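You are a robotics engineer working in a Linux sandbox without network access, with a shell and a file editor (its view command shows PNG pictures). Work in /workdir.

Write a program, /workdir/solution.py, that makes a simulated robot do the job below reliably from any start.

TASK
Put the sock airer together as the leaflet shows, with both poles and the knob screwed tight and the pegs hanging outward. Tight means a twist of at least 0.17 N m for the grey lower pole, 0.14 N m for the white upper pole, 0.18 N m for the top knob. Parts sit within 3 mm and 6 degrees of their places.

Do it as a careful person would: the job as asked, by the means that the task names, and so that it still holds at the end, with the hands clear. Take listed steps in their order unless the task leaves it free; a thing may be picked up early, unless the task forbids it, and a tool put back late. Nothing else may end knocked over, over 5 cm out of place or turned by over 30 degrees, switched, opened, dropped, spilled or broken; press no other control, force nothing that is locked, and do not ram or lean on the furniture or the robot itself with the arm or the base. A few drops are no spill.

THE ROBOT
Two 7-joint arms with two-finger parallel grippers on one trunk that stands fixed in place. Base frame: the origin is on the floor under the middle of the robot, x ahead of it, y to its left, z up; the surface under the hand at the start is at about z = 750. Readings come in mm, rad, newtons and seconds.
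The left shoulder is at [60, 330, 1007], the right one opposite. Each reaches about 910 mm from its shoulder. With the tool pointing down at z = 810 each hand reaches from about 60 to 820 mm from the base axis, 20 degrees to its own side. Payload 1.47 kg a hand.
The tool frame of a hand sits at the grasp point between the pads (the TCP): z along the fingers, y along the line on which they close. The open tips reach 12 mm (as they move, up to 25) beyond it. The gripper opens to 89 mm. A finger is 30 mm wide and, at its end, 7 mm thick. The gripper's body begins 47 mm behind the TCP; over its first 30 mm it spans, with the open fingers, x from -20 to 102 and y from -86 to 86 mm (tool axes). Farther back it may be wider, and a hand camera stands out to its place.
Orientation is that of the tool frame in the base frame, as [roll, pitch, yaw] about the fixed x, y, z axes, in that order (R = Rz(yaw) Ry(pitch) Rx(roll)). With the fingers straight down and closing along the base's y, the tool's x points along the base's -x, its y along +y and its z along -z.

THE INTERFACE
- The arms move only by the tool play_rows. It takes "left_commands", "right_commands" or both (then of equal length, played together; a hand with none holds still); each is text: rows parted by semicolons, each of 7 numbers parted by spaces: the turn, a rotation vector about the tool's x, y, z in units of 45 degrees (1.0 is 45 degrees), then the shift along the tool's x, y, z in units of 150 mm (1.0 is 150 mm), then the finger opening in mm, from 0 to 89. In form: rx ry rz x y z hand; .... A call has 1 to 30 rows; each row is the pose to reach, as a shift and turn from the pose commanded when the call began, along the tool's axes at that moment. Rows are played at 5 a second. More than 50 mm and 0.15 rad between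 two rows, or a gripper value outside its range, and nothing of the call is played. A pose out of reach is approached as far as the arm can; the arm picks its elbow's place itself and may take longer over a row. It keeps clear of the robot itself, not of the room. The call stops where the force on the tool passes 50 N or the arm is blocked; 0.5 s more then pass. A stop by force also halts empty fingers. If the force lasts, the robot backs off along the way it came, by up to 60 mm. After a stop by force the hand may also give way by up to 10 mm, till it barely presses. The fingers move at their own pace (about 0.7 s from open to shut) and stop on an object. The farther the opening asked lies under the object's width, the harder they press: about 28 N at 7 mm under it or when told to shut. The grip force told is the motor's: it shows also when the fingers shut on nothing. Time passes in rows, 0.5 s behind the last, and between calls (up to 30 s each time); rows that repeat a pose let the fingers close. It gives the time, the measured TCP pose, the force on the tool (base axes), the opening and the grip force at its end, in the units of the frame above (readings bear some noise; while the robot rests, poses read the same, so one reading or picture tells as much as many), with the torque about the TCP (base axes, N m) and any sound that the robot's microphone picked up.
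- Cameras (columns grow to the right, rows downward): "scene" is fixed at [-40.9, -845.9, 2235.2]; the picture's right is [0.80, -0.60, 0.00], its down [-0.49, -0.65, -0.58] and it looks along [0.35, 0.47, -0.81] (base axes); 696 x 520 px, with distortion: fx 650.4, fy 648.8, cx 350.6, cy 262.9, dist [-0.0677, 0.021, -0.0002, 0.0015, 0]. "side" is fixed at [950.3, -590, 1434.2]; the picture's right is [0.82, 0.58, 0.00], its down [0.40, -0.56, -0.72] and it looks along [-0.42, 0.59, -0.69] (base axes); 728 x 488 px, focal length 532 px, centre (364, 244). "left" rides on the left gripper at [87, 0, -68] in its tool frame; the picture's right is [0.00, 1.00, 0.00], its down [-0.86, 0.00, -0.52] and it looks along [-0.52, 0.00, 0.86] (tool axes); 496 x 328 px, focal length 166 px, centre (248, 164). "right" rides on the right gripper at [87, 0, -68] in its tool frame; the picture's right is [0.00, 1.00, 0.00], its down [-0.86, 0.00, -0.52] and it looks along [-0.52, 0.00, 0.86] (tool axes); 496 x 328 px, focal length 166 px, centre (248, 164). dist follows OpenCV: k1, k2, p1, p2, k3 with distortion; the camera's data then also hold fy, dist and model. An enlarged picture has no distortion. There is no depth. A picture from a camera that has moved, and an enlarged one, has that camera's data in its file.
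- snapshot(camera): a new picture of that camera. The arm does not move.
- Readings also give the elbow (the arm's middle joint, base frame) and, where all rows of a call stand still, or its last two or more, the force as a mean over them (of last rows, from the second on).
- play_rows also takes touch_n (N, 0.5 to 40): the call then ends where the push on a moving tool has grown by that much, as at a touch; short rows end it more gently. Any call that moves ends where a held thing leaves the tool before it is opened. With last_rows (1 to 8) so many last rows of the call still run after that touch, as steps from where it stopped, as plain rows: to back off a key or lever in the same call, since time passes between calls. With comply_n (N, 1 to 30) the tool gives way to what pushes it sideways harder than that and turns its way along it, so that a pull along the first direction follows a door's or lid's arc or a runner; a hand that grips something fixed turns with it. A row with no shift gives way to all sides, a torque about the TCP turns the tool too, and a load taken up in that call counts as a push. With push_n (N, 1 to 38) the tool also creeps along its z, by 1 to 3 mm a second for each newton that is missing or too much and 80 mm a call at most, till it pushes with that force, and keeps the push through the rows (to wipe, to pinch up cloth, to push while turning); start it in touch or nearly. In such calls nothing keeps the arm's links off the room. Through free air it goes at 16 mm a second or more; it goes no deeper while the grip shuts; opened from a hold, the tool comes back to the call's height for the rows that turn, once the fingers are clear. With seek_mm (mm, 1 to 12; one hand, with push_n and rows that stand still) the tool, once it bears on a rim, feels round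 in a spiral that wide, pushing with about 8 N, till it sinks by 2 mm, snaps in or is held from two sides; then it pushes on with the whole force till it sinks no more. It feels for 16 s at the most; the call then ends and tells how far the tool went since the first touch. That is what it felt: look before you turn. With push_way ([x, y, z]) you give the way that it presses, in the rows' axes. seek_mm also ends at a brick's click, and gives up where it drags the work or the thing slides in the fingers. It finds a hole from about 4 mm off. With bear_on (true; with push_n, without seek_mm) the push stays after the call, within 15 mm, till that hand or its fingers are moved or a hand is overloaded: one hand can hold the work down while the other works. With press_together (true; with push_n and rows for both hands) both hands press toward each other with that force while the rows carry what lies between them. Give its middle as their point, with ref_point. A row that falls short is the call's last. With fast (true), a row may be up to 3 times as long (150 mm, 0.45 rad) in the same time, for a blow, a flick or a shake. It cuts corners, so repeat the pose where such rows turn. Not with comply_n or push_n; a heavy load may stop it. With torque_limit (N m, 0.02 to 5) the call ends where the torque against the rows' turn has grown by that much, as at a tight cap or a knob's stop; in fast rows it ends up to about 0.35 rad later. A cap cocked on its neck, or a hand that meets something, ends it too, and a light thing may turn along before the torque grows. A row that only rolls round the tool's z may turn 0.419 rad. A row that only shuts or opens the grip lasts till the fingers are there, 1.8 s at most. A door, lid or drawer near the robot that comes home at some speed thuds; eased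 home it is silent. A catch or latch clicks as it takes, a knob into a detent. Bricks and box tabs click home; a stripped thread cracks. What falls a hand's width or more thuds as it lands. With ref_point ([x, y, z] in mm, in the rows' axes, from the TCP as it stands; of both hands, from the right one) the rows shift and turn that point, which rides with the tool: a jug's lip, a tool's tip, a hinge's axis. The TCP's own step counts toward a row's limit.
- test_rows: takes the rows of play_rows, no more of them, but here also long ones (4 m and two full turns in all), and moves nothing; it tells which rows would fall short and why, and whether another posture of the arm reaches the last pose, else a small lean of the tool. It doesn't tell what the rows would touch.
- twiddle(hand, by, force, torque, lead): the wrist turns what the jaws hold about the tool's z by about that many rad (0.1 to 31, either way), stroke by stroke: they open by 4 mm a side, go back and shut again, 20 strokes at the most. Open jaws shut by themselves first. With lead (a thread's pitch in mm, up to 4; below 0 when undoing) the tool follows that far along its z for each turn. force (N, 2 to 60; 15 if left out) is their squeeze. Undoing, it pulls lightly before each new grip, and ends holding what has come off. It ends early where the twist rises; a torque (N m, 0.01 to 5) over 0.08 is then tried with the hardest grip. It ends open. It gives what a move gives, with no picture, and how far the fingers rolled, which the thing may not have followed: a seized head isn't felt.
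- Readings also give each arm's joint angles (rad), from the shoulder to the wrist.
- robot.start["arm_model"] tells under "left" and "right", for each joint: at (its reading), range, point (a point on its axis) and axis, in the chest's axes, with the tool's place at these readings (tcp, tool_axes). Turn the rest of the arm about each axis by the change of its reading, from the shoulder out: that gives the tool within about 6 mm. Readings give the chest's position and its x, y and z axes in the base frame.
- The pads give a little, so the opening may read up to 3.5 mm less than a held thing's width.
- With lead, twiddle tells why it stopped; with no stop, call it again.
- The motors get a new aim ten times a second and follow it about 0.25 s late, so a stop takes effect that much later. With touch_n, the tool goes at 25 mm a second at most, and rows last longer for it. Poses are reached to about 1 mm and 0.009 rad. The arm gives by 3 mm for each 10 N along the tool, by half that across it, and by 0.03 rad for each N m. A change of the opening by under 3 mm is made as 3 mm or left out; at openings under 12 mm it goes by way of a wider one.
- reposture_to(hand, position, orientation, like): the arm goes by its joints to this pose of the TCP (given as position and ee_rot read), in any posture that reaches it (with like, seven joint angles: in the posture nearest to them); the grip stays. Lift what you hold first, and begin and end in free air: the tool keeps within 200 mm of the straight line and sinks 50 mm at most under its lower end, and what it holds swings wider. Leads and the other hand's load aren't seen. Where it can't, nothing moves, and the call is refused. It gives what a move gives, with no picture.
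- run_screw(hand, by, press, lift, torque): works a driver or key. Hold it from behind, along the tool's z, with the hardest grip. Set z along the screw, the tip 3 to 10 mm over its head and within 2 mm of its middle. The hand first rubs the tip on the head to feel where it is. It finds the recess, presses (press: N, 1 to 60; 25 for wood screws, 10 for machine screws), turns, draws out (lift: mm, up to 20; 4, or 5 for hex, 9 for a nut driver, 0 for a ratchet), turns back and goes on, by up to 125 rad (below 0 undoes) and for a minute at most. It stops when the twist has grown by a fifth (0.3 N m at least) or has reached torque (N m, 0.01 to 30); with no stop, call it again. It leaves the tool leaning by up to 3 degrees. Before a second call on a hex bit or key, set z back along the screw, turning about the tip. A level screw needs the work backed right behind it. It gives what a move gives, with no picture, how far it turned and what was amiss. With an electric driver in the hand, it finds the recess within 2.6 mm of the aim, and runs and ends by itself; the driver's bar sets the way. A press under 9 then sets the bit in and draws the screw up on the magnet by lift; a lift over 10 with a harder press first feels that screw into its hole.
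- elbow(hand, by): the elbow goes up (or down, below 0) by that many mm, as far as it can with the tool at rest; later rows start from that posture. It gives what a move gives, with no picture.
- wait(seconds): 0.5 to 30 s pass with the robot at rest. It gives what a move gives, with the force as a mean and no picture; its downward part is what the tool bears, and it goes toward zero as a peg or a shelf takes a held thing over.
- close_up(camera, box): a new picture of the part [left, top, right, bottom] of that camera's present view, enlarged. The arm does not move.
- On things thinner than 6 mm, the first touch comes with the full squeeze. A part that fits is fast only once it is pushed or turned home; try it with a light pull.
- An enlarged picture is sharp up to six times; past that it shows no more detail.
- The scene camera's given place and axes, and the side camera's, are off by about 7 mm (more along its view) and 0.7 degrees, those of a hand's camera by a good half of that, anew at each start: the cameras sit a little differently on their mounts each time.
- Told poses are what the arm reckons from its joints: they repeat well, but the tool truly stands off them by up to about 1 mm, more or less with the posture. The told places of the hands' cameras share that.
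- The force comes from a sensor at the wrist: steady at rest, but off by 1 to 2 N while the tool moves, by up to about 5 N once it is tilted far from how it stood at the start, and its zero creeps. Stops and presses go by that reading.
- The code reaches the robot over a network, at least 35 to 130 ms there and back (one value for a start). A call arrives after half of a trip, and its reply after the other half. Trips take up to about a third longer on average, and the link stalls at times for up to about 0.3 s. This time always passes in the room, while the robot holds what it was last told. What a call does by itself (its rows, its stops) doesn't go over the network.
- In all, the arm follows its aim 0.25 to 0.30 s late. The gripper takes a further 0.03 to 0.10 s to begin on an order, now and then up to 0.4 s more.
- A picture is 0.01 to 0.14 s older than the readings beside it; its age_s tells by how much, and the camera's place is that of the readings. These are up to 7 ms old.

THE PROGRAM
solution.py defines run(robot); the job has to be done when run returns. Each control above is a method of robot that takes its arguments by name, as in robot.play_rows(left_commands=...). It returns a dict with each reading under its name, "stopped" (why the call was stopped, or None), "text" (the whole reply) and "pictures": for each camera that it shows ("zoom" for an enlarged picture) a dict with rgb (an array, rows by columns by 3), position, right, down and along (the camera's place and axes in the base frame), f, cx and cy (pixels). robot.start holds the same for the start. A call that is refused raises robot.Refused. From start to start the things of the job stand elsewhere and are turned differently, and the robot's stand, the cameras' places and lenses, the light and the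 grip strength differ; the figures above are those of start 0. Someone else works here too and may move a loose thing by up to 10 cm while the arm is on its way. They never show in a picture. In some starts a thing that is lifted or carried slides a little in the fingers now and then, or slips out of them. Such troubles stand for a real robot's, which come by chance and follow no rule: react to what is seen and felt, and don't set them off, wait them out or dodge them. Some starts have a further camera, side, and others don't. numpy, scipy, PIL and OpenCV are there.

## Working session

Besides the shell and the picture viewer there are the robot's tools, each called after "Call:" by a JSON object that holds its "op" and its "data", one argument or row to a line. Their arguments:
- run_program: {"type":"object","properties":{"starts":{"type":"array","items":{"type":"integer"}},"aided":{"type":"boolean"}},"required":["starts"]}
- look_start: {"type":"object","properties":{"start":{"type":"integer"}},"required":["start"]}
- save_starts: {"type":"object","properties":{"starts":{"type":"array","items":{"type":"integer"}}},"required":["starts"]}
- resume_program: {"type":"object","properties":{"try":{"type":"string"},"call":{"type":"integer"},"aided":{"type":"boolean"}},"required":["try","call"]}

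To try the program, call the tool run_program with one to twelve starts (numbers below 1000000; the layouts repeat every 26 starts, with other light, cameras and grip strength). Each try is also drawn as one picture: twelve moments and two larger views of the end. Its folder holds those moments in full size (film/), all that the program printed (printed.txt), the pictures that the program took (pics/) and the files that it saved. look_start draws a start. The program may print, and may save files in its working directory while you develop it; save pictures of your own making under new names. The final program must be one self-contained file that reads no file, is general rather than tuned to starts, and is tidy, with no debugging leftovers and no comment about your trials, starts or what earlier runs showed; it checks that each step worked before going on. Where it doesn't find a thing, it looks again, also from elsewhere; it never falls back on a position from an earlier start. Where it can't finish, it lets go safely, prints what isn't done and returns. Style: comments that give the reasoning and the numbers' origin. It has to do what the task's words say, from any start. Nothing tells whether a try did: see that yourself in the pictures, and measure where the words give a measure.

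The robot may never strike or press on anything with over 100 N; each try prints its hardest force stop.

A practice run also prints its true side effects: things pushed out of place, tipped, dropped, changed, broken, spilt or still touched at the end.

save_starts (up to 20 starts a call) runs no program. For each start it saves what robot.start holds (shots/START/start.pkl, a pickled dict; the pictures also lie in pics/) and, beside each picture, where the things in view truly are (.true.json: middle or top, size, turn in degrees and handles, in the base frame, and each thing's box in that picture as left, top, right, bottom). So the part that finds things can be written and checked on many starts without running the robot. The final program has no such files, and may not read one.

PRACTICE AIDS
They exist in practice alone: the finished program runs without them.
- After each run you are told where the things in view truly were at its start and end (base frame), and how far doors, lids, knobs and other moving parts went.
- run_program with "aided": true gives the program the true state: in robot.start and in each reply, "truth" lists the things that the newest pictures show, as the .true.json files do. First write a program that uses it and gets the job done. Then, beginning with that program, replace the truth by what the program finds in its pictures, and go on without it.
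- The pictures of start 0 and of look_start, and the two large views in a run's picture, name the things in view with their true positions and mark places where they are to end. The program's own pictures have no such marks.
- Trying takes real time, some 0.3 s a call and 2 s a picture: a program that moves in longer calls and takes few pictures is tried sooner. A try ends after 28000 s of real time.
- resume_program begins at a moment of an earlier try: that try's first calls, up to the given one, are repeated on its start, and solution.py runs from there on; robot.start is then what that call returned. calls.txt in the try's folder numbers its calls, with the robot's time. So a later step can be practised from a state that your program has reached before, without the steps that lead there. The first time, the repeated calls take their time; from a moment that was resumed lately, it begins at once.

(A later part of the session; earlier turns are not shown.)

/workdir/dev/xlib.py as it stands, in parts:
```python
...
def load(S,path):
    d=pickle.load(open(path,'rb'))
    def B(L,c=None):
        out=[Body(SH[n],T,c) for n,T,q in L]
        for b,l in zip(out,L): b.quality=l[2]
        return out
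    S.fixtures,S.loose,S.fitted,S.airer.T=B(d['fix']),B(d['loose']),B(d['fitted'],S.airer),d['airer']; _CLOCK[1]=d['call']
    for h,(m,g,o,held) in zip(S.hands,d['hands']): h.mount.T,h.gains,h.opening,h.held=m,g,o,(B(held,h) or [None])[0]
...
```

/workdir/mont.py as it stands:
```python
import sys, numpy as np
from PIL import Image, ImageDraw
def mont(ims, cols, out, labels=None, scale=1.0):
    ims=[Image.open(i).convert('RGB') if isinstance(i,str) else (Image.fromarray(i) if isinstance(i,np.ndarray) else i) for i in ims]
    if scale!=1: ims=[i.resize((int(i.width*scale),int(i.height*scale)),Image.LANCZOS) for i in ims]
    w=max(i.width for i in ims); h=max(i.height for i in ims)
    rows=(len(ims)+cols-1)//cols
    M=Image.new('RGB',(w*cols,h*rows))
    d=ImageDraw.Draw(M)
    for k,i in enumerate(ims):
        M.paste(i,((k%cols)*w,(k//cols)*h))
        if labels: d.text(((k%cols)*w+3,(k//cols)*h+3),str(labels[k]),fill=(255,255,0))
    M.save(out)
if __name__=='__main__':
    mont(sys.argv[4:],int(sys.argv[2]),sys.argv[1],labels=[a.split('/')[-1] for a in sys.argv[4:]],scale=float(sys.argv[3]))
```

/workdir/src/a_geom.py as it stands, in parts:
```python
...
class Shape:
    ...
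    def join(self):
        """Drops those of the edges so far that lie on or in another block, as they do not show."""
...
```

```bash
cd /workdir && cat dev/mock.py dev/tools.py lg sv; ls runs; ls dev/layouts; ls shots
```

```text
"""Kinematic stand-in for the robot: python dev/mock.py LAYOUT ; runs /workdir/solution.py in /tmp/mock_N"""
exec(open('/workdir/dev/tools.py').read())
import runpy
SH={s.name:s for s in (FOOT,DISH,HUB,ARM,PEG,RACK,LOWER,UPPER,DISC,KNOB,BOARD,LEAFLET,TROLLEY,LAUNDRY)}
def _vis():
    V={}; cyl=lambda s,r,a,b,n=32:s.prism(circle(n)[:,:2]*r,a,b,edges=False)
    V['foot']=cyl(cyl(Shape(''),74.3,0,13.2,48),4.05,13,33.4,16)
    s=cyl(Shape(''),56.5,0,3.5)
    for k in range(36): s.prism([(54,0),(56.4,0),(60.9,18),(57.9,18)],-5.3,5.3,turn(Z*k*10*DEG)@ACROSS,edges=False)
    V['dish']=s; s=cyl(cyl(Shape(''),40,0,18),12.3,18,28)
    for T in SIXTHS:
        a=np.linspace(6.17,53.83,6)*DEG; s.prism([(7.45,4.3)]+list(zip(40*np.cos(a),40*np.sin(a))),18,28,T,edges=False)
    V['hub']=s
    for sh in (LOWER,UPPER,DISC,KNOB):
        s=Shape('')
        for c,_,_ in sh.blocks: cyl(s,norm(c[0,:2]),c[:,2].min(),c[:,2].max(),24)
        V[sh.name]=s
    return {k:v.done() for k,v in V.items()}
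VIS=_vis(); COL=dict(dark=(45,45,48),blue=(40,70,130),teal=(25,100,95),white=(190,190,185),orange=(150,80,25),wood=(110,88,60))
def render(C,f,c,bodies):
    g=np.stack(np.meshgrid(np.arange(496),np.arange(328)),-1); d=(np.dstack([(g-c+.5)/f,np.ones((328,496))])@C[:3,:3].T).astype('float32'); e=C[:3,3]
    depth=np.where(d[...,2]<0,(750-e[2])/np.minimum(d[...,2],-1e-6),1e9).astype('float32'); im=np.full((328,496,3),112,'float32'); L=unit([.3,.45,.85]); Ci=inv(C)
    for b in bodies:
        if not b.shape.tint: continue
        W=b.world
        for corners,N,o in VIS.get(b.shape.name,b.shape).blocks:
            p=apply(Ci@W,corners)
            if p[:,2].max()<5: continue
            if p[:,2].min()>2:
                u=c+f*p[:,:2]/p[:,2:]; a=np.maximum(0,u.min(0)-1).astype(int); z=np.minimum((496,328),u.max(0)+2).astype(int)
                if (z<=a).any(): continue
            else: a,z=(0,0),(496,328)
            sl=np.s_[a[1]:z[1],a[0]:z[0]]; Nw=(N@W[:3,:3].T).astype('float32'); gap=(o-N@apply(inv(W),e)).astype('float32'); rate=np.tensordot(Nw,d[sl],(1,2)); rate[rate==0]=1e-9; at=gap[:,None,None]/rate
            en=np.where(rate<0,at,0); t=en.max(0); hit=(t<np.where(rate>0,at,1e9).min(0))&(t<depth[sl])&(t>0)
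            depth[sl][hit]=t[hit]; im[sl][hit]=(.7+.35*(Nw@L))[en[:,hit].argmax(0)][:,None]*np.array(COL[b.shape.tint])*(.3 if b.shape.name=='hand' else 1)
    return np.clip(cv2.GaussianBlur(im,(0,0),.7),0,255).astype('uint8')
class Refused(Exception): pass
class Mock:
    Refused=Refused
    def __init__(s,start,bodies):
        s.bodies=bodies; s.clock=0; s.base=start; s.H={}; s.n=0; s.stack=[b for b in bodies if b.shape is FOOT]
        for side in('left','right'):
            h=Frame(np.eye(4)); h.chain=Chain(start,side); h.q=np.array(start[side+'_joint angles']); h.T=h.chain.forward(h.q)[0]; h.w=89; h.held=None; h.side=side; s.H[side]=h
        s.start={**start,**s.reply()}
    def reply(s,stopped=None,text=''):
        r=dict(clock=s.clock,stopped=stopped,text=text+(stopped or ''),pictures={}); s.n+=1
        for k,h in s.H.items():
            r|={k+'_position':h.T[:3,3].round(1),k+'_ee_rot':Rotation.from_matrix(h.T[:3,:3]).as_euler('xyz').round(3),k+'_force':[0,0,0],k+'_wrist_torque':[0,0,0],k+'_grip_width':round(h.w,1),k+'_grip_force':0,k+'_joint angles':h.q}
        return r
    def check(s,h):
        G=Body(gripper(round(h.w)),h.T); o=s.H['left' if h.side=='right' else 'right']
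        for b in s.bodies+[Body(gripper(round(o.w)),o.T)]:
            if b is not h.held and G.gap(b,3)<-2.2: print('MOCK HIT',s.n,h.side,b.shape.name,G.gap(b,3).round(1)); return True
    def seat(s,b):
        F=s.stack[0].world; p=apply(inv(F),b.world[:3,3]); z=SEATS.get(b.shape)
        if z is not None and abs(norm(p[:2])-{ARM:22,PEG:120}.get(b.shape,0))<4 and p[2]>z-5: return p[2]-z,True
        return apply(b.world,b.shape.corners)[:,2].min()-750,False
    def play_rows(s,left_commands=None,right_commands=None,touch_n=None,push_n=None,**kw):
        h=s.H['left' if left_commands else 'right']; rows=np.array([r.split() for r in (left_commands or right_commands).split(';')],float); T0=h.T.copy(); assert len(rows)<=30
        s.clock+=.7; hit=False
        for r in rows:
            T=T0@pose(r[3:6]*150)@turn(r[:3]*45*DEG); d,a=apart(T,h.T); assert d<=50.1 and a<=.15,(d,a); assert 0<=r[6]<=89
            q=h.chain.solve(T,h.q); q=h.chain.posture(T) if q is None and s.n<6 else q; s.clock+=max(.2,d/25 if touch_n else 0)
            if q is None or (np.abs(q)>3.06).any(): print('MOCK REACH',s.n); return s.reply(text='out of reach')
            down=T[2,3]<h.T[2,3]-.01; h.T,h.q=T,q
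            if h.held and h.held.carrier is h and h.held.shape is not FOOT and (touch_n or push_n):
                over,_=s.seat(h.held)
                if over<0 and down or push_n: h.T=shift(z=-over)@h.T; return s.reply(None if push_n else 'touch')
            s.grip(h,r[6]); hit=hit or s.check(h)
        return s.reply()
    def grip(s,h,o):
        other=s.H['left' if h.side=='right' else 'right']
        if h.held and o>h.w+1:
            b=h.held; h.held=None; W=b.world
            if other.held is b: b.carrier=other; b.T=inv(other.T)@W
            else: b.carrier=None; b.T=W
        if h.held: return
        if o<h.w:
            for b in s.bodies:
                p=apply(inv(h.T)@b.world,dense(b.shape)); t=tip_of(o+7); p=p[(abs(p[:,0])<15)&(abs(p[:,1])<h.w/2+.5)&(p[:,2]<t)&(p[:,2]>t-37)]
                if len(p) and np.ptp(p[:,1])>o:
                    h.w=np.ptp(p[:,1])-.5; h.held=b
                    if b.carrier is None: b.T=shift(y=-(p[:,1].max()+p[:,1].min())/2)@inv(h.T)@b.T; b.carrier=h
                    return
        h.w=o
    def reposture_to(s,hand,position,orientation,like):
        h=s.H[hand]; T=pose(position,Rotation.from_euler('xyz',orientation).as_matrix()); q=h.chain.solve(T,np.array(like)); s.clock+=1+np.abs(q-h.q).max()/.8; h.T,h.q=T,q; s.check(h); return s.reply()
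    def wait(s,seconds): s.clock+=seconds; return s.reply()
    def twiddle(s,hand,by,force=15,torque=None,lead=None):
        h=s.H[hand]; s.grip(h,0) if not h.held else 0; s.clock+=20
        if h.held: h.T=shift(z=-s.seat(h.held)[0])@h.T
        s.grip(h,h.w+8); return s.reply(text=TWIDDLE_TEXT)
    def close_up(s,camera,box):
        h=s.H.get(camera,s.H['left']); C=h.T@CAMERA_MOUNT; k=min(496/(box[2]-box[0]),328/(box[3]-box[1])); c=np.array([248,164])+k*(np.array([248,164])-[(box[0]+box[2])/2,(box[1]+box[3])/2]); s.n+=1; s.clock+=.5
        B=s.bodies+[Body(gripper(round(g.w),g is not h),g.T) for g in s.H.values()]
        return dict(pictures=dict(zoom=dict(rgb=render(C,FOCAL*k,c,B),position=C[:3,3],right=C[:3,0],down=C[:3,1],along=C[:3,2],f=FOCAL*k,cx=c[0],cy=c[1])))
    def snapshot(s,camera): return dict(pictures={camera:s.close_up(camera,[0,0,496,328])['pictures']['zoom']})
@functools.cache
def dense(sh):
    p=lattice(sh.low,sh.high,1. if sh.radius<50 else 2.).reshape(-1,3) if sh.radius<100 else sh.wire
    return np.vstack([p[abs(sh.distance(p)+.7)<.7],sh.wire])
SEATS={DISH:14,LOWER:17.5,UPPER:87.5,HUB:151.5,ARM:169.5,DISC:179.5,KNOB:195.5,PEG:179.5}; TWIDDLE_TEXT='tight'
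if os.path.exists('/workdir/dev/mock_more.py'): exec(open('/workdir/dev/mock_more.py').read())
if __name__=='__main__':
    n=int(sys.argv[1]); B=[Body(SH[k],T) for k,T in pickle.load(open(f'/workdir/dev/layouts/{n}.pkl','rb'))]
    os.makedirs(f'/tmp/mock_{n}',exist_ok=True); os.chdir(f'/tmp/mock_{n}'); os.system('rm -f views.pkl')
    M=Mock(pickle.load(open('/workdir/shots/0/start.pkl','rb')),B); runpy.run_path('/workdir/solution.py')['run'](M); print('mock',n,'done: clock %.0f calls %d cpu %.0f'%(M.clock,M.n,time.process_time()))
import os; os.environ["OPENBLAS_NUM_THREADS"]="1"
import sys,glob,pickle,time,os,json
sys.path.insert(0,'/workdir')
import mont
for _f in sorted(glob.glob('/workdir/src/[a-y]_*.py')): exec(compile(open(_f).read(),_f,'exec'))
np.set_printoptions(precision=2,suppress=True,linewidth=170)
NOM=pose((86.6,0,-67.5),np.array([[0,1,0],[-.8555,0,-.5178],[-.5178,0,.8555]]).T)
NOM[:3,:3]=Rotation.from_matrix(NOM[:3,:3]).as_matrix()
def told(pic): return pose(pic['position'],Rotation.from_matrix(np.column_stack([pic['right'],pic['down'],pic['along']])).as_matrix())
def draw(view,bodies,others=(),k=1,crop=False,gamma=.8):
    im=(255*(view.rgb/255)**gamma).astype('uint8')
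    im=cv2.resize(im,None,fx=k,fy=k,interpolation=cv2.INTER_CUBIC); allp=[]
    for b in bodies:
        r=find_edges(b,view,.7,[*bodies,*others])
        if r is None: continue
        pts,lever,off,w,outer=r
        for p,o,ww,l in zip((view.project(pts)+.5)*k-.5,off,w,norm(lever)):
            ok=ww>.05 and abs(o)<.8+.3*l
            cv2.circle(im,(int(p[0]*16),int(p[1]*16)),12 if k>1 else 6,(0,255,0) if ok else (255,0,255),-1,cv2.LINE_AA,4); allp.append(p)
    if crop and allp:
        a=np.maximum(0,np.min(allp,0)-15).astype(int); b=(np.max(allp,0)+15).astype(int); im=im[a[1]:b[1],a[0]:b[0]]
    return im
def fit_shape(make,par,groups,iters=6,sig=None,reach0=2.5):
    """groups: list of (bodies, views, free, others). Schur-marginalised GN on shape params"""
    par=dict(par); keys=list(par); p0=np.array([par[k] for k in keys])
    for it in range(iters):
        reach=max(.7,reach0*.65**it)
        H=np.diag([1/(sig or {}).get(k,1.5)**2 for k in keys]); g=-H@(np.array([par[k] for k in keys])-p0); cache={}; res=[]
        for bodies,views,free,others in groups:
            for b in bodies:
                if hasattr(b,'arg'):
                    if b.arg not in cache: cache[b.arg]=[make(b.arg,**par)]+[make(b.arg,**{**par,k:par[k]+1e-3}) for k in keys]
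                    b.shape=cache[b.arg][0]
            for f in free:
                if not hasattr(f,'T00'): f.T00=f.T.copy()
            slots={f:slice(6*i,6*i+6) for i,f in enumerate(free)}; n=6*len(free); m=len(keys)
            prior=np.concatenate([np.repeat(s,6//len(s)) for s in free.values()]+[[]])**-2.
            drift=np.concatenate([np.r_[turn_of(inv(f.T00)@f.T),(inv(f.T00)@f.T)[:3,3]] for f in free]+[[]])
            A=np.diag(np.r_[prior,np.zeros(m)]); bb=np.r_[-prior*drift,np.zeros(m)]
            for body in bodies:
                for view in getattr(body,'views',views):
                    r=find_edges(body,view,reach,others)
                    if r is None: continue
                    pts,lever,off,w,outer=r; pm=norm(lever); res+=list((off/pm)[w>.3])
                    w=w/(1+(off/(.3+.3*reach*pm))**2)**2/((.4*pm)**2+.5)
                    J=np.zeros((len(off),n+m))
                    for frame,W,sign in ((body,body.world,1),(view.station,view.station.T,-1),(view.mount,view.camera,-1),(body.carrier,body.carrier and body.carrier.T,1)):
                        if frame in slots: J[:,slots[frame]]+=sign*np.hstack([cross(pts-W[:3,3],lever)@W[:3,:3],lever@W[:3,:3]])
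                    if hasattr(body,'arg'):
                        eye=apply(inv(body.world),view.eye)
                        for j,sh in enumerate(cache[body.arg][1:]):
                            sh.crosses=lambda e,p,until=1:np.zeros(len(p),bool)
                            P=sh.outline(eye)[0]
                            if len(P)==len(body.shown) and np.median(norm(apply(body.world,P[body.shown])-pts))<.01: J[:,n+j]=np.clip(dot(apply(body.world,P[body.shown])-pts,lever)/1e-3,-5*pm,5*pm)
                    A+=J.T@(J*w[:,None]); bb+=J.T@(w*off)
            Ai=np.linalg.inv(A[:n,:n]) if n else np.zeros((0,0))
            H+=A[n:,n:]-A[n:,:n]@Ai@A[:n,n:]; g+=bb[n:]-A[n:,:n]@Ai@bb[:n]
            bodies[0]._sol=(Ai,A[:n,n:],bb[:n],slots)
        d=np.linalg.solve(H,g)
        for k,v in zip(keys,d): par[k]+=v
        for bodies,*_ in groups:
            Ai,B,b1,slots=bodies[0]._sol; st=Ai@(b1-B@d)
            for f,s in slots.items(): f.T=f.T@pose(st[s][3:])@turn(st[s][:3])
    print('med res %.3f'%np.median(np.abs(res)),', '.join('%s=%.2f(%.2f)'%(k,par[k],s) for k,s in zip(keys,np.sqrt(np.diag(np.linalg.inv(H))))))
    return par
def load6(s):
    P=pickle.load(open(f'/workdir/runs/006_start{s}/data.pkl','rb')); M={k:Frame(T) for k,T in pickle.load(open('/workdir/dev/mounts6.pkl','rb'))[s].items()}
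    st={}; G={}
    for d in P['data']:
        if d['side'] not in G:
            px=d['pic']['rgb'][40:200,100:400].reshape(-1,3).astype(float); px=px[(px.min(1)>.72*px.max(1))&(px.mean(1)>60)]; c=np.median(px/px.mean(1)[:,None],0); G[d['side']]=1/c
        k=(d['side'],tuple(d['p']))
        if k not in st: st[k]=Frame(between(told(d['pic'])@inv(NOM),pose(d['p'],d['R']),.5))
        d['mk']=lambda d=d,k=k:View(d['pic'],st[k],M[d['side']],G[d['side']],[Body(gripper(round(d['w']),False),np.eye(4),st[k])])
    P['G']=G
    return P

import inspect
defs=lambda f:{k:float(v.default) for k,v in inspect.signature(f).parameters.items() if k!='arg'}
SHAPES={s.name:s for s in (FOOT,DISH,HUB,ARM,PEG,RACK,LOWER,UPPER,DISC,KNOB,BOARD,LEAFLET,TROLLEY,LAUNDRY)}
def loadv(run):
    out=[]; st={}; M={}
    with open((run if run[0]=='/' else f'/workdir/runs/{run}')+'/views.pkl','rb') as f:
        while True:
            try: d=pickle.load(f)
            except Exception: break
            def mk(d=d):
                s=st.setdefault((d['sid'],d['station'][:3,3].round(-1).tobytes()),Frame(d['station'])); v=View({**d['pic'],'rgb':cv2.imdecode(d['jpg'],1)},s,M.setdefault((d['side'],d['mount'].tobytes()),Frame(d['mount'])),d['gains'],[Body(gripper(round(d['w']),False),np.eye(4),s)])
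                v.state=[Body(SHAPES[n],T) for n,T,q in d['state'] if n in SHAPES]; v.other=Body(gripper(round(d['other'][1])),d['other'][0]); v.d=d; return v
            out.append(mk)
    return out
#!/bin/bash
# lg RUN FROM TO : log lines between patterns, compact
sed -n "/$2/,/$3/p" /workdir/runs/$1/log.txt | sed -E "s/ q \[[^]]*\]//; s/(left|right) joints allow a turn about the tool's z of: \[[^]]*\]//; s/ +/ /g; s/\[ /[/g; s/ \]/]/g; s/^\[([0-9]+) [0-9]+ [0-9]+ (p[0-9]+)\]/\1 \2/" | cut -c1-${W:-220}
#!/usr/bin/env python
# sv RUN n[:m] ... : views n drawn with the state as of view m (default n+1); n- = raw
exec(open('/workdir/dev/tools.py').read())
V=loadv(sys.argv[1]); ims=[]
for a in sys.argv[2:]:
    raw=a.endswith('-'); n,*m=map(int,a.rstrip('-').split(':')); v=V[n](); B=[] if raw else [b for b in V[min(len(V)-1,m[0] if m else n+1)]().state if b.shape.tint]
    ims.append(draw(v,B,[v.other],gamma=.7))
mont.mont(ims,min(3,len(ims)) if len(ims)!=4 else 2,'/workdir/pics/a.png',sys.argv[2:])
001_start0
003_start4
004_start2
005_start0
005_start1
005_start3
005_start4
006_start0
006_start1
006_start10
006_start11
006_start2
006_start3
006_start4
006_start5
006_start6
006_start7
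006_start8
006_start9
007_start0
007_start1
007_start7
008_start1
008_start4
009_start1
0.pkl
1.pkl
10.pkl
11.pkl
4.pkl
0
1
10
11
12
2
3
4
5
6
7
8
9
```

View /workdir/start0/pics/000_side.png

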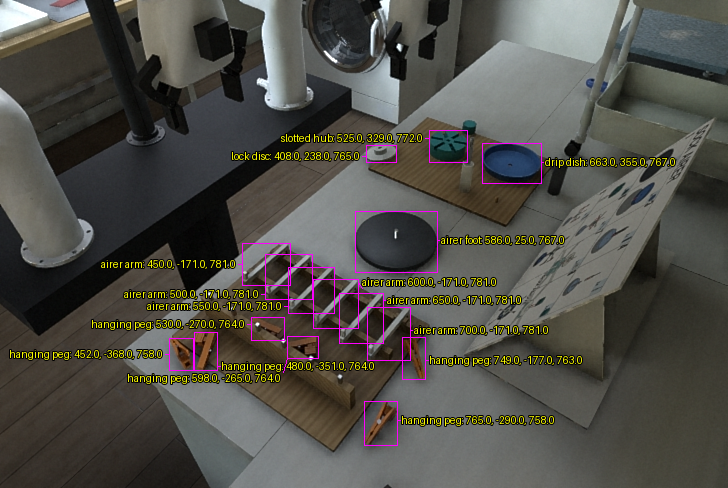

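```bash
cd /workdir && W=200 ./lg 009_start1 'grab <grey' 'zzzz' | grep -v '\. [lr] repo' | cut -c1-230 | head -120; ls runs/009_start1; tail -5 runs/009_start1/printed.txt
```

```text
137 p9 grab <grey pole [733.1 168. 759.2] tilt0.2 yaw0.0 q0.91> T([732.88 168.01 826.19] [-178.4 23.5 -0.3]) 48
138 p9 . l play [521.1 -77.4 840.7] e [0.5 -0. 0.3] F [0.1 0.1 -0.1] M [-0.01 0.01 0.03] w 48.00 0.20
141 p10 seen <grey pole [734.7 167.5 758.9] tilt0.2 yaw0.0 q0.87> [1.64 -0.56 -0.29]
142 p10 . l play [734.6 167.3 866.9] e [0.2 -0.1 1.] F [0. 0. -0.1] M [-0.01 0. 0.02] w 48.00 0.10
143 p10 . l play {'touch_n': 6.0} [734.3 167.3 825.6] e [-0.2 -0.2 -0.3] F [0. -0.1 0.] M [0.01 -0.01 0.01] w 48.00 0.00
144 p10 . l play [734.4 167.3 826.9] e [-0.1 -0.2 1.] F [-0.1 -0.1 0.1] M [0.02 0. 0.01] w 24.80 27.40
145 p10 . l play [734.9 167.3 828.] e [0.4 -0.2 0.1] F [0.2 -0.2 -1.] M [0.02 0.03 0.02] w 24.80 27.60
146 p10 . l play [734.3 167.5 831.5] e [-0.2 0. 0.6] F [0.1 -0.1 -1.] M [0.01 0.01 0.02] w 24.80 27.20
147 p10 . l play [734.7 167.2 835.3] e [0.2 -0.3 0.4] F [0. -0.1 -1.1] M [0.01 0. 0.01] w 24.80 27.50
148 p10 . l play [734.8 167.1 841.5] e [0.3 -0.4 0.6] F [0.1 0.1 -1.1] M [-0.01 0.01 0.02] w 24.80 27.50
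149 p10 . l play [734.4 167.2 850.] e [-0.1 -0.3 -0.9] F [0. -0.1 -0.9] M [0. 0. 0.01] w 24.80 27.10
150 p10 . l play [734.4 167.4 875.6] e [-0.1 -0.1 -0.3] F [0.3 0.2 -1.1] M [-0.03 0.02 0.01] w 24.80 27.70
153 p10 . l play {'touch_n': 6.0} [519. 1.2 859.7] e [0.4 -0.5 -0.3] F [-0.1 0.1 -0.8] M [-0.01 -0.02 0.02] w 24.80 26.60
159 p13 inhand T([-1.27 -0.36 -1.34] [1. 0.7 0.]) 0.88 airer T([-0.67 -0.15 0.03] [-0. -0. -1.9]) [0.18, 0.3]
160 p13 . l play [516.9 3.9 855.8] e [-0.6 0.4 -0.8] F [0.1 -0.1 -0.9] M [0.02 0.02 0.02] w 24.80 26.90
161 p13 . l play [518. 3.1 856.7] e [-0.4 0.2 -0.4] F [0.1 0.1 -0.8] M [-0.02 0.01 0.01] w 24.80 27.10
162 p13 . l play [517.9 3.3 856.4] e [-0.3 0.3 -0.3] F [0. 0. -0.8] M [-0.01 0. 0.02] w 24.80 27.60
162 p13 SAVED grey0
163 p13 . l play {'touch_n': 4} [517.5 2.9 839.] e [0. 0. 0.] F [-0.2 -0.1 0.3] M [-0.01 0.02 0.01] w 24.80 27.50 stopped in row 21 (left hand): the force on the tool changed by as much as was asked
163 p13 over [-0.29 -0.34 2.19]
164 p13 . l play {'push_n': 5} [517.7 2.7 838.9] e [0. 0. 0.] F [-1.2 0.8 4.1] M [0.1 0.15 0.02] w 24.80 27.10
164 p13 over [-0.09 -0.54 2.09]
166 p14 . l twid {'by': 6.28, 'force': 20, 'torque': 0.22, 'lead': 1.25} [516. 0.9 838.9] e [0. 0. 0.] F [0.1 -0.1 0.] M [0.01 0. 0.] w 37.60 0.00 fingers rolled: 6.283 strokes: 3
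166 p14 over [-1.79 -2.34 2.09]
168 p16 verify grey pole T([1.93 -5.56 19.85] [1.1 3.4 -157.9]) 0.82 T([517.36 1.86 750.] [-0. -0. -1.9])
169 p16 . l twid {'by': 6.28, 'force': 20, 'torque': 0.22, 'lead': 1.25} [514.4 1.8 839.7] e [0. 0. 0.] F [0.2 0. 0.] M [-0.01 0.02 0.01] w 37.60 0.00 fingers rolled: 6.283 strokes: 3
169 p16 over [-3.39 -1.44 2.89]
171 p18 verify grey pole T([0.79 -5.46 20.61] [0.9 4.5 -157.8]) 0.86 T([516.9 1.84 750.02] [-0. -0. -1.9])
172 p18 . l twid {'by': 6.28, 'force': 20, 'torque': 0.22, 'lead': 1.25} [514.3 3.1 840.2] e [0. 0. 0.] F [0.1 0.1 0.] M [-0.02 0.01 0.01] w 37.60 0.10 fingers rolled: 6.283 strokes: 3
172 p18 over [-3.49 -0.14 3.39]
174 p20 verify grey pole T([0.65 -4.26 21.07] [0.6 3.8 -157.8]) 0.86 T([516.31 1.47 750.07] [-0. -0. -1.9])
175 p20 . l twid {'by': 6.28, 'force': 20, 'torque': 0.22, 'lead': 1.25} [513.3 3.8 840.3] e [0. 0. 0.] F [0. 0. 0.] M [-0.01 0.01 0.01] w 38.00 0.00 fingers rolled: 6.283 strokes: 3
175 p20 over [-4.49 0.56 3.49]
177 p22 verify grey pole T([2.03 -2.64 21.19] [0.5 2.1 -157.8]) 0.85 T([515.17 1.27 750.1] [-0. -0. -1.9])
178 p22 . l twid {'by': 6.28, 'force': 20, 'torque': 0.22, 'lead': 1.25} [515.5 3.1 841.3] e [0. 0. 0.] F [0.2 -0.1 0.] M [0. 0.04 0.02] w 37.60 0.10 fingers rolled: 6.283 strokes: 3
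178 p22 over [-2.29 -0.14 4.49]
180 p24 verify grey pole T([3.93 -4.12 21.63] [0.8 4.2 -157.4]) 0.86 T([514.01 1.16 750.16] [-0. -0. -1.9])
181 p24 . l twid {'by': 6.28, 'force': 20, 'torque': 0.22, 'lead': 1.25} [515.5 3. 842.2] e [0. 0. 0.] F [0. -0.2 0.1] M [0.01 0. 0.02] w 37.60 0.00 fingers rolled: 6.283 strokes: 3
181 p24 over [-2.29 -0.24 5.39]
183 p26 verify grey pole T([4.73 -3.69 22.97] [1.3 2.9 -157.8]) 0.78 T([512.48 1.3 750.22] [-0. -0. -1.9])
184 p26 . l twid {'by': 6.28, 'force': 20, 'torque': 0.22, 'lead': 1.25} [516.2 1.3 842.1] e [0. 0. 0.] F [0.2 0. 0.2] M [0. 0.04 0.02] w 38.00 0.10 fingers rolled: 6.283 strokes: 3
184 p26 over [-1.59 -1.94 5.29]
186 p28 verify grey pole T([4.56 -5.56 22.03] [0.8 1.9 -157.9]) 0.84 T([512.42 1.35 750.3] [-0. -0. -1.9])
187 p28 . l twid {'by': 6.28, 'force': 20, 'torque': 0.22, 'lead': 1.25} [516.6 -0.5 842.6] e [0. 0. 0.] F [0.2 0. 0.] M [0. 0.04 0.03] w 38.00 0.10 fingers rolled: 6.283 strokes: 3
187 p28 over [-1.19 -3.74 5.79]
189 p30 verify grey pole T([6.25 -7.35 22.56] [1. 2.4 -157.6]) 0.80 T([512.12 1.06 750.39] [-0. -0. -1.9])
190 p30 . l play [516.6 -0.5 842.6] e [0. 0. 0.] F [0.3 -0.1 0.1] M [0. 0.05 0.03] w 47.60 0.10
191 p30 . l play [516.7 0.5 887.5] e [0.1 -0.4 -0.1] F [0.3 0.1 0.] M [-0.02 0.05 0.03] w 48.00 0.00
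192 p30 . l play [516.7 1. 927.6] e [0.1 0.1 0.] F [0.1 0. -0.3] M [0. 0.01 0.02] w 47.60 0.00
194 p32 verify grey pole T([6.05 -10.29 22.71] [-0.4 -3.8 -157.7]) 0.79 T([512.32 0.67 750.53] [-0. -0. -1.9])
197 p32 TRUTH ('airer foot', [565.0, -2.0, 767.0], -12.0, 0) ('drip dish', [503.0, 5.0, 775.0], -170.0, 0)
197 p32 SAVED grey
197 p32 grab <white pole [619.3 180.4 759.5] tilt0.2 yaw0.0 q0.90> T([619.53 180.19 837.59] [-178.4 23.5 0.3]) 46
198 p32 . l play [516.7 0.6 927.2] e [0.1 -0.3 -0.4] F [0.2 -0.1 -0.2] M [0. 0.03 0.03] w 44.80 0.10
202 p33 seen <white pole [620.3 180.3 759.4] tilt0.1 yaw0.0 q0.95> [1.01 -0.12 -0.08]
203 p33 . l play [620.4 179.4 877.] e [-0.3 -0.6 -0.5] F [0.1 0.1 0.1] M [-0.03 0.03 0.02] w 44.80 0.00
204 p33 . l play {'touch_n': 6.0} [620.2 180. 837.1] e [-0.3 -0.1 -0.4] F [0.4 -0.1 0.1] M [0. 0.06 0.03] w 44.80 0.00
205 p33 . l play [620.2 180. 837.3] e [-0.3 -0.1 -0.2] F [0.3 0.2 0.3] M [-0.03 0.05 0.03] w 21.20 24.20
206 p33 . l play [620.1 180.2 839.2] e [-0.4 0.1 -0.3] F [0.3 0. -0.7] M [-0.01 0.05 0.03] w 21.20 24.80
207 p33 . l play [620.3 180. 842.2] e [-0.2 -0.1 -0.3] F [0.3 0. -0.7] M [-0.02 0.05 0.02] w 21.20 24.60
208 p33 . l play [620.4 179.9 846.5] e [-0.1 -0.2 -0.] F [0.2 0.1 -0.6] M [-0.03 0.02 0.03] w 21.20 24.20
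209 p33 . l play [620.4 179.9 852.6] e [-0.1 -0.2 0.1] F [0.2 0.3 -0.8] M [-0.06 0.03 0.02] w 21.20 24.60
210 p33 . l play [620.4 180. 862.2] e [-0.1 -0.1 -0.3] F [0.2 0.2 -0.8] M [-0.04 0.03 0.02] w 21.20 24.50
211 p33 . l play [620.6 179.9 887.4] e [0.1 -0.2 -0.1] F [0.3 0.1 -0.9] M [-0.03 0.03 0.03] w 21.20 24.70
214 p33 . l play {'touch_n': 6.0} [511.9 0.6 936.5] e [-0.3 0.2 -0.4] F [0.4 0. -0.5] M [-0.02 0.05 0.03] w 21.20 24.40
219 p36 inhand T([-0.23 -1.08 -1.04] [0.7 -0.1 0.]) 0.92 airer T([0.25 2.58 -0.48] [-0. -0. -2.1]) [0.0, 0.24, 0.59]
220 p36 . l play [512.3 5.1 932.9] e [-0.3 0.1 0.1] F [0.2 0. -0.7] M [-0.02 0.02 0.03] w 21.20 24.30
221 p36 . l play [512.4 5. 932.2] e [-0.3 0.1 -0.1] F [0.4 0. 0.4] M [-0.03 0.02 0.03] w 21.20 24.70
221 p36 SAVED whit0
222 p36 . l play {'touch_n': 4} [512.8 4.6 932.2] e [0. 0. 0.] F [-0.2 0.3 0.4] M [-0.02 0.01 0.03] w 21.20 24.60 stopped in row 4 (left hand): the force on the tool changed by as much as was asked
222 p36 over [0.45 -0.42 15.77]
223 p36 . l play {'push_n': 5} [512.8 4.5 932.2] e [0. 0. 0.] F [-0.3 0.7 4.3] M [-0.01 0.06 0.03] w 21.20 24.40
223 p36 over [0.45 -0.52 15.77]
225 p37 . l twid {'by': 6.28, 'force': 20, 'torque': 0.19, 'lead': 1.25} [512.6 3.1 930.2] e [0. 0. 0.] F [0.3 0.1 0.] M [-0.03 0.04 0.03] w 0.00 23.20 fingers rolled: 3.491 strokes: 2 stopped: the gr
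225 p37 over [0.25 -1.92 13.77]
227 p39 verify white pole T([-0.72 -3.3 99.37] [-1. -1.1 1.9]) 0.49 T([514.75 2.72 749.91] [-0. -0. -4.])
228 p39 . l play [512.6 3.2 930.2] e [0. 0.1 0.] F [0.2 0.1 0.1] M [-0.02 0.04 0.03] w 46.00 0.00
229 p39 . l play [512.3 3.5 975.1] e [-0.2 0. -0.1] F [0.3 0.2 -0.3] M [-0.03 0.06 0.02] w 46.00 0.10
230 p39 . l play [512. 3.8 1015.] e [-0.5 0.3 -0.2] F [0.2 0.1 -0.2] M [-0.02 0.03 0.03] w 46.00 0.00
232 p41 verify white pole T([0.22 -1.18 101.29] [3.8 5. 2.]) 0.37 T([514.88 1.96 749.92] [-0. -0. -4.])
235 p41 TRUTH ('airer foot', [565.0, -2.0, 767.0], -12.0, 0) ('drip dish', [484.0, -4.0, 773.0], -176.0, 15)
235 p41 SAVED whit
235 p41 grab <hub [470. 335.7 758.7] tilt0.5 yaw-7.2 q0.93> T([470.03 335.9 784.28] [179.1 12.2 0.]) 89
236 p41 . l play [512.6 3.7 1016.1] e [0.1 0.2 0.9] F [0.3 0. -0.1] M [0. 0.04 0.03] w 88.80 0.10
239 p42 seen <hub [470.1 336.1 757.9] tilt0.2 yaw-7.3 q0.96> [0.02 0.35 -0.86]
240 p42 . l play [470.1 336.6 823.1] e [0.1 0. -0.3] F [0.3 -0.1 0.] M [0. 0.04 0.03] w 88.80 0.10
241 p42 . l play {'touch_n': 6.0} [469.7 336.8 783.2] e [-0.3 0.5 -0.2] F [0.5 -0.1 0.2] M [0.01 0.08 0.03] w 88.80 0.10
242 p42 . l play [470.5 336.4 782.8] e [0.5 0.1 -0.6] F [0.1 0.2 0.2] M [0. 0.01 0.02] w 79.20 21.80
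243 p42 . l play [469.8 336.4 833.3] e [-0.2 0.1 -0.1] F [0.1 0.1 -1.] M [-0.03 0.01 0.02] w 79.20 21.70
246 p42 . l play {'touch_n': 6.0} [515.5 1.9 991.9] e [0.1 -0.2 -0.4] F [0.1 0.1 -0.7] M [-0.03 0.03 0.03] w 79.20 22.30
250 p45 inhand T([0.69 -0.78 -0.16] [0.1 0.1 0.1]) 0.97 airer T([0.18 0.04 0.07] [0. 0. -0.]) [0.0, 0.0, 0.0, 0.33]
251 p45 . l play [515.6 3.2 987.8] e [0.4 -0. -0.1] F [0.3 0.2 -0.6] M [-0.05 0.03 0.02] w 79.20 22.10
252 p45 . l play [514.5 3.2 987.5] e [-0.4 0. -0.1] F [0.1 0. -0.8] M [-0.01 0.02 0.03] w 79.20 21.90
253 p45 . l play [515.8 2.7 987.1] e [0.1 -0.5 -0.6] F [0.1 0.1 -0.8] M [-0.04 0.01 0.03] w 79.20 22.10
253 p45 SAVED hub0
254 p45 . l play {'touch_n': 4} [515.3 3.1 979.8] e [0. -0.1 0.2] F [0.3 0.1 -0.6] M [-0.04 0.04 0.03] w 79.20 22.30
255 p45 . l play {'touch_n': 4} [515.2 3. 923.2] e [-0.1 -0.2 -0.4] F [0.3 0.2 -0.8] M [-0.05 0.03 0.03] w 79.20 21.90
255 p45 over [-0.08 -0.19 -3.36]
256 p45 . l play [515.3 3. 923.2] e [0. -0.2 -0.4] F [0.2 0.1 -0.1] M [-0.04 0.02 0.02] w 88.80 0.10
257 p45 . l play [515.3 4.2 968.1] e [0.1 0.7 -0.1] F [0.3 0.2 -0.5] M [-0.04 0.04 0.03] w 88.80 0.00
259 p47 verify hub T([-1.77 2.48 147.19] [-0.9 1. -19.8]) 0.31 T([515.4 2. 749.95] [-0. -0. -4.])
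262 p47 TRUTH ('airer foot', [565.0, -2.0, 767.0], -12.0, 0) ('drip dish', [481.0, -3.0, 772.0], -176.0, 15) ('slotted hub', [463.0, 86.0, 779.0], -24.0, 24)
262 p47 SAVED hub
calls.txt
film
film.png
log.txt
pics
printed.txt
solution.py
state_dish.pkl
state_dish0.pkl
state_foot.pkl
state_grey.pkl
state_grey0.pkl
state_hub.pkl
state_hub0.pkl
state_whit.pkl
state_whit0.pkl
views.pkl
```

```bash
cd /workdir && python - <<'E'
import json,glob
for s in range(13):
    T={}
    for f in glob.glob(f'shots/{s}/pics/*.true.json'):
        for t in json.load(open(f)): T[(t['name'],tuple(t['centre']))]=t
    print(s,' | '.join('%s %s t%s'%(t['name'].split()[-1][:4] if 'pole' not in t['name'] else t['name'][:4],[int(v) for v in t['centre']],t.get('tilt')) for k,t in sorted(T.items()) if 'arm' not in t['name']))
print([t for t in T.values() if 'peg' in t['name']][0])
E
```

```text
Traceback (most recent call last):
  File "<stdin>", line 5, in <module>
TypeError: string indices must be integers, not 'str'
```

```bash
cd /workdir && python - <<'E'
import json,glob
for s in range(13):
    T={}
    for f in glob.glob(f'shots/{s}/pics/*.true.json'):
        d=json.load(open(f))
        L=d if isinstance(d,list) else [v for v in d.values() if isinstance(v,list)][0]
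        for t in L: T[(t['name'],tuple(t['centre']))]=t
    print(s,' | '.join('%s %s%s'%(t['name'].split()[-1][:4] if 'pole' not in t['name'] else t['name'][:4],' '.join(str(int(v)) for v in t['centre']),' t%d'%t['tilt'] if t.get('tilt') else '') for k,t in sorted(T.items()) if 'arm' not in t['name']))
print([t for t in T.values() if 'peg' in t['name']][0])
E
W=200 ./lg 008_start1 'grab <grey' 'SAVED grey$' | grep -v '\. [lr] repo' | cut -c1-250 | head -40
```

```text
0 foot 586 25 767 | dish 663 355 767 | peg 452 -368 758 t66 | peg 480 -351 764 t86 | peg 530 -270 764 t86 | peg 598 -265 764 t86 | peg 749 -177 763 t56 | peg 765 -290 758 t66 | disc 408 238 765 t12 | hub 525 329 772
1 foot 677 2 767 | dish 693 289 767 | peg 407 -250 762 t99 | peg 481 -379 761 t74 | peg 552 -399 756 t86 | peg 608 -385 761 t93 | peg 740 -262 762 t74 | peg 774 -181 758 t66 | disc 479 185 766 | hub 470 336 772
2 foot 676 -104 767 | dish 751 222 767 | peg 461 -418 764 t86 | peg 484 -542 756 t86 | peg 524 -448 792 t7 | peg 589 -507 763 t56 | peg 829 -284 758 t66 | peg 839 -362 758 t66 | disc 472 137 766 | hub 545 260 772
3 foot 647 -78 767 | dish 663 255 767 | peg 417 -378 761 t76 | peg 435 -434 764 t86 | peg 512 -454 763 t56 | peg 665 -490 756 t86 | peg 732 -254 762 t86 | peg 768 -394 758 t66 | disc 458 226 766 | hub 498 336 771 t11
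4 foot 615 -81 767 | dish 654 276 767 | peg 451 -483 758 t66 | peg 523 -355 764 t86 | peg 618 -373 764 t86 | peg 700 -454 764 t86 | peg 728 -403 763 t56 | peg 776 -321 756 t86 | disc 537 192 766 | hub 470 298 772
5 foot 655 -63 767 | dish 748 272 766 t7 | peg 410 -367 762 t86 | peg 550 -334 764 t86 | peg 559 -434 764 t86 | peg 603 -403 764 t86 | peg 722 -335 764 t86 | peg 790 -308 758 t66 | disc 433 103 766 | hub 460 285 772
6 foot 709 -50 767 | dish 713 255 767 | peg 434 -379 758 t80 | peg 497 -354 764 t86 | peg 593 -449 763 t56 | peg 674 -471 758 t66 | peg 723 -357 764 t86 | peg 801 -364 760 t86 | disc 515 160 766 | hub 538 264 772
7 foot 724 111 767 | dish 758 411 767 | peg 471 -330 758 t66 | peg 482 -203 764 t86 | peg 537 -337 758 t66 | peg 746 -296 765 t86 | peg 789 -251 764 t86 | peg 847 -243 758 t66 | disc 527 250 766 | hub 577 484 772 t11
8 foot 652 82 767 | dish 646 393 767 | peg 408 -252 763 t99 | peg 438 -343 758 t66 | peg 564 -238 791 t11 | peg 660 -343 758 t66 | peg 754 -152 762 t86 | peg 784 -232 758 t66 | disc 419 263 766 | hub 446 461 772
9 foot 652 -147 767 | dish 654 180 767 | peg 453 -495 764 t86 | peg 607 -486 764 t86 | peg 645 -502 764 t86 | peg 695 -490 764 t86 | peg 750 -375 760 t86 | peg 772 -408 756 t86 | disc 408 45 766 | hub 425 215 772
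10 foot 556 1 767 | dish 593 320 767 | peg 408 -319 764 t86 | peg 417 -407 762 t86 | peg 508 -395 764 t86 | peg 604 -406 763 t56 | peg 705 -303 762 t86 | peg 753 -302 758 t66 | disc 385 150 766 | hub 470 321 772
11 foot 638 -13 767 | dish 700 343 767 | peg 429 -364 764 t86 | peg 432 -413 763 t56 | peg 549 -434 758 t80 | peg 581 -377 764 t86 | peg 750 -315 758 t77 | peg 778 -276 758 t66 | disc 470 149 766 | hub 439 257 772
12 foot 550 -74 767 | dish 674 291 767 | peg 379 -403 764 t86 | peg 391 -497 756 t86 | peg 558 -460 763 t56 | peg 624 -434 764 t86 | peg 638 -516 756 t86 | peg 723 -401 758 t66 | disc 353 158 764 t10 | hub 490 260 772
{'name': 'hanging peg', 'centre': [379.0, -403.0, 764.0], 'size': [29.0, 17.0, 60.0], 'yaw': -112.0, 'tilt': 86, 'foot_top_z': [754.0, 775.0], 'box': [40, 85, 63, 103]}
140 p57 grab <grey pole [733.1 168. 759.2] tilt0.2 yaw0.0 q0.91> T([732.88 168.01 826.19] [-178.4 23.5 -0.3]) 48
141 p57 . l play [510.4 -73.9 851.8] e [0.8 -0.3 0.5] F [0.2 0. -0.1] M [0.01 0.03 0.03] w 48.00 0.00 the left upper arm leant on something, up to 13 N hardest press of base, trunk or arm so far: 52 N
144 p58 seen <grey pole [735. 167.4 759.] tilt0.2 yaw0.0 q0.85> [1.89 -0.64 -0.19]
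145 p58 . l play [734.7 167. 866.8] e [0. -0.4 0.8] F [0.1 -0.1 0.1] M [0. 0. 0.01] w 48.00 0.10 hardest press of base, trunk or arm so far: 52 N stops so far: 1
146 p58 . l play {'touch_n': 6.0} [734.3 167.5 827.] e [-0.5 0.1 1.] F [-0.1 -0.2 0.] M [0.02 -0.02 0.02] w 48.00 0.10 hardest press of base, trunk or arm so far: 52 N stops so far: 1
147 p58 . l play [735.1 167.1 827.] e [0.3 -0.3 1.] F [0. 0. -0.2] M [0.01 -0.01 0.01] w 24.80 27.40 hardest press of base, trunk or arm so far: 52 N stops so far: 1
148 p58 . l play [734.2 166.9 876.3] e [-0.6 -0.5 0.3] F [0.1 0.2 -1.1] M [-0.04 0.02 0.02] w 24.80 28.00 hardest press of base, trunk or arm so far: 52 N stops so far: 1
151 p58 . l play {'touch_n': 6.0} [504.2 1.7 860.8] e [-0. 0.3 0.5] F [0.1 -0.2 -0.8] M [0.02 0.01 0.02] w 24.80 27.30 hardest press of base, trunk or arm so far: 52 N stops so far: 1
156 p61 inhand T([-1.72 0.32 -0.65] [0.4 0.5 0.]) 0.89 airer T([-1.23 -0.34 -0.03] [-0. -0. -0.7]) [0.1, 0.35]
157 p61 . l play [504.6 1.6 856.9] e [0.6 0.3 1.3] F [0. 0.4 1.5] M [-0.01 -0.02 0.02] w 24.80 27.40 hardest press of base, trunk or arm so far: 52 N stops so far: 1
158 p61 . l play [503.8 1.7 856.5] e [0.5 0.4 1.9] F [1.3 0.3 3.6] M [0.02 -0.11 0.02] w 24.80 27.50 hardest press of base, trunk or arm so far: 52 N stops so far: 1
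159 p61 . l play [504.2 1.7 856.5] e [0.7 0.4 2.5] F [0.6 1.3 5.2] M [0.08 -0.11 0.04] w 24.80 27.70 hardest press of base, trunk or arm so far: 52 N stops so far: 1
159 p61 SAVED grey0
160 p61 . l play {'touch_n': 4} [503.7 1.8 856.5] e [0. 0. 0.] F [0.4 -0.1 1.2] M [-0.01 -0.03 0.] w 24.80 27.20 hardest press of base, trunk or arm so far: 52 N stops so far: 1 stopped in row 4 (left
160 p61 over [-0.25 0.15 20.1]
161 p61 . l play {'push_n': 6, 'seek_mm': 2} [505.3 1.8 856.5] e [0. 0. 0.] F [-2.1 -0.4 5.4] M [0. 0.11 0.01] w 24.80 27.70 the left tool went since the first touch: [1.8, 0.2, -0.2] hardest press of
161 p61 over [1.35 0.15 20.1]
162 p61 . l twid {'by': 12, 'force': 20, 'torque': 0.22, 'lead': 2.5} [512.4 0.8 851.4] e [0. 0. 0.] F [-0.1 0. -0.1] M [-0.02 -0.01 0.01] w 37.60 0.10 hardest press of base, trunk or arm so far: 52 N
162 p61 over [8.45 -0.85 15.]
164 p63 verify grey pole T([10.17 -0.72 32.52] [-0.7 -0.8 -127.4]) 0.57 T([502.61 0.88 750.25] [0. 0. -0.7])
167 p63 TRUTH ('airer foot', [512.0, 0.0, 767.0], -14.0, 0) ('drip dish', [512.0, -1.0, 775.0], 0.0, 0)
168 p63 . l twid {'by': 12, 'force': 20, 'torque': 0.22, 'lead': 2.5} [512.3 0.7 849.7] e [0. 0. 0.] F [0.1 0.1 0.] M [-0.02 0.01 0.01] w 37.60 0.00 hardest press of base, trunk or arm so far: 52 N st
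168 p63 over [8.35 -0.95 13.3]
170 p65 verify grey pole T([9.61 -0.74 30.47] [1.8 -0.6 -95.]) 0.77 T([503.45 1.25 750.29] [0. 0. -0.7])
173 p65 TRUTH ('airer foot', [512.0, 0.0, 767.0], -14.0, 0) ('drip dish', [512.0, -1.0, 775.0], 0.0, 0)
174 p65 . l twid {'by': 12, 'force': 20, 'torque': 0.22, 'lead': 2.5} [511.8 1.5 848.8] e [0. 0. 0.] F [0.2 0. 0.] M [0. 0.04 0.01] w 37.60 0.10 hardest press of base, trunk or arm so far: 52 N stops 
174 p65 over [7.85 -0.15 12.4]
176 p67 verify grey pole T([6.41 -1.31 30.1] [1.1 -2.9 -41.3]) 0.83 T([504.21 1.29 750.3] [0. 0. -0.7])
179 p67 TRUTH ('airer foot', [512.0, 0.0, 767.0], -14.0, 0) ('drip dish', [512.0, -1.0, 775.0], 0.0, 0)
180 p67 . l play [511.8 1.4 848.8] e [0. -0.1 0.] F [0.1 0. 0.] M [-0.01 0.02 0.01] w 47.60 0.10 hardest press of base, trunk or arm so far: 52 N stops so far: 1
181 p67 . l play [510.6 1.7 894.4] e [-0.4 -0.4 0.6] F [0.1 0.2 0.] M [-0.04 0.02 0.02] w 47.60 0.00 hardest press of base, trunk or arm so far: 52 N stops so far: 1
182 p67 . l play [510.8 2.7 933.7] e [-0.2 0.6 -0.1] F [0.2 0.1 -0.2] M [-0.02 0.03 0.01] w 47.60 0.10 hardest press of base, trunk or arm so far: 52 N stops so far: 1
184 p69 verify grey pole T([5.6 -1.37 32.35] [0.9 -2.2 -41.3]) 0.66 T([504.33 1.31 750.35] [0. 0. -0.7])
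184 p69 SAVED grey
```

```bash
cd /workdir && ./sv 008_start1 59:61 60:61 62- 64- 66- 68-
```

```text
(no output)
```

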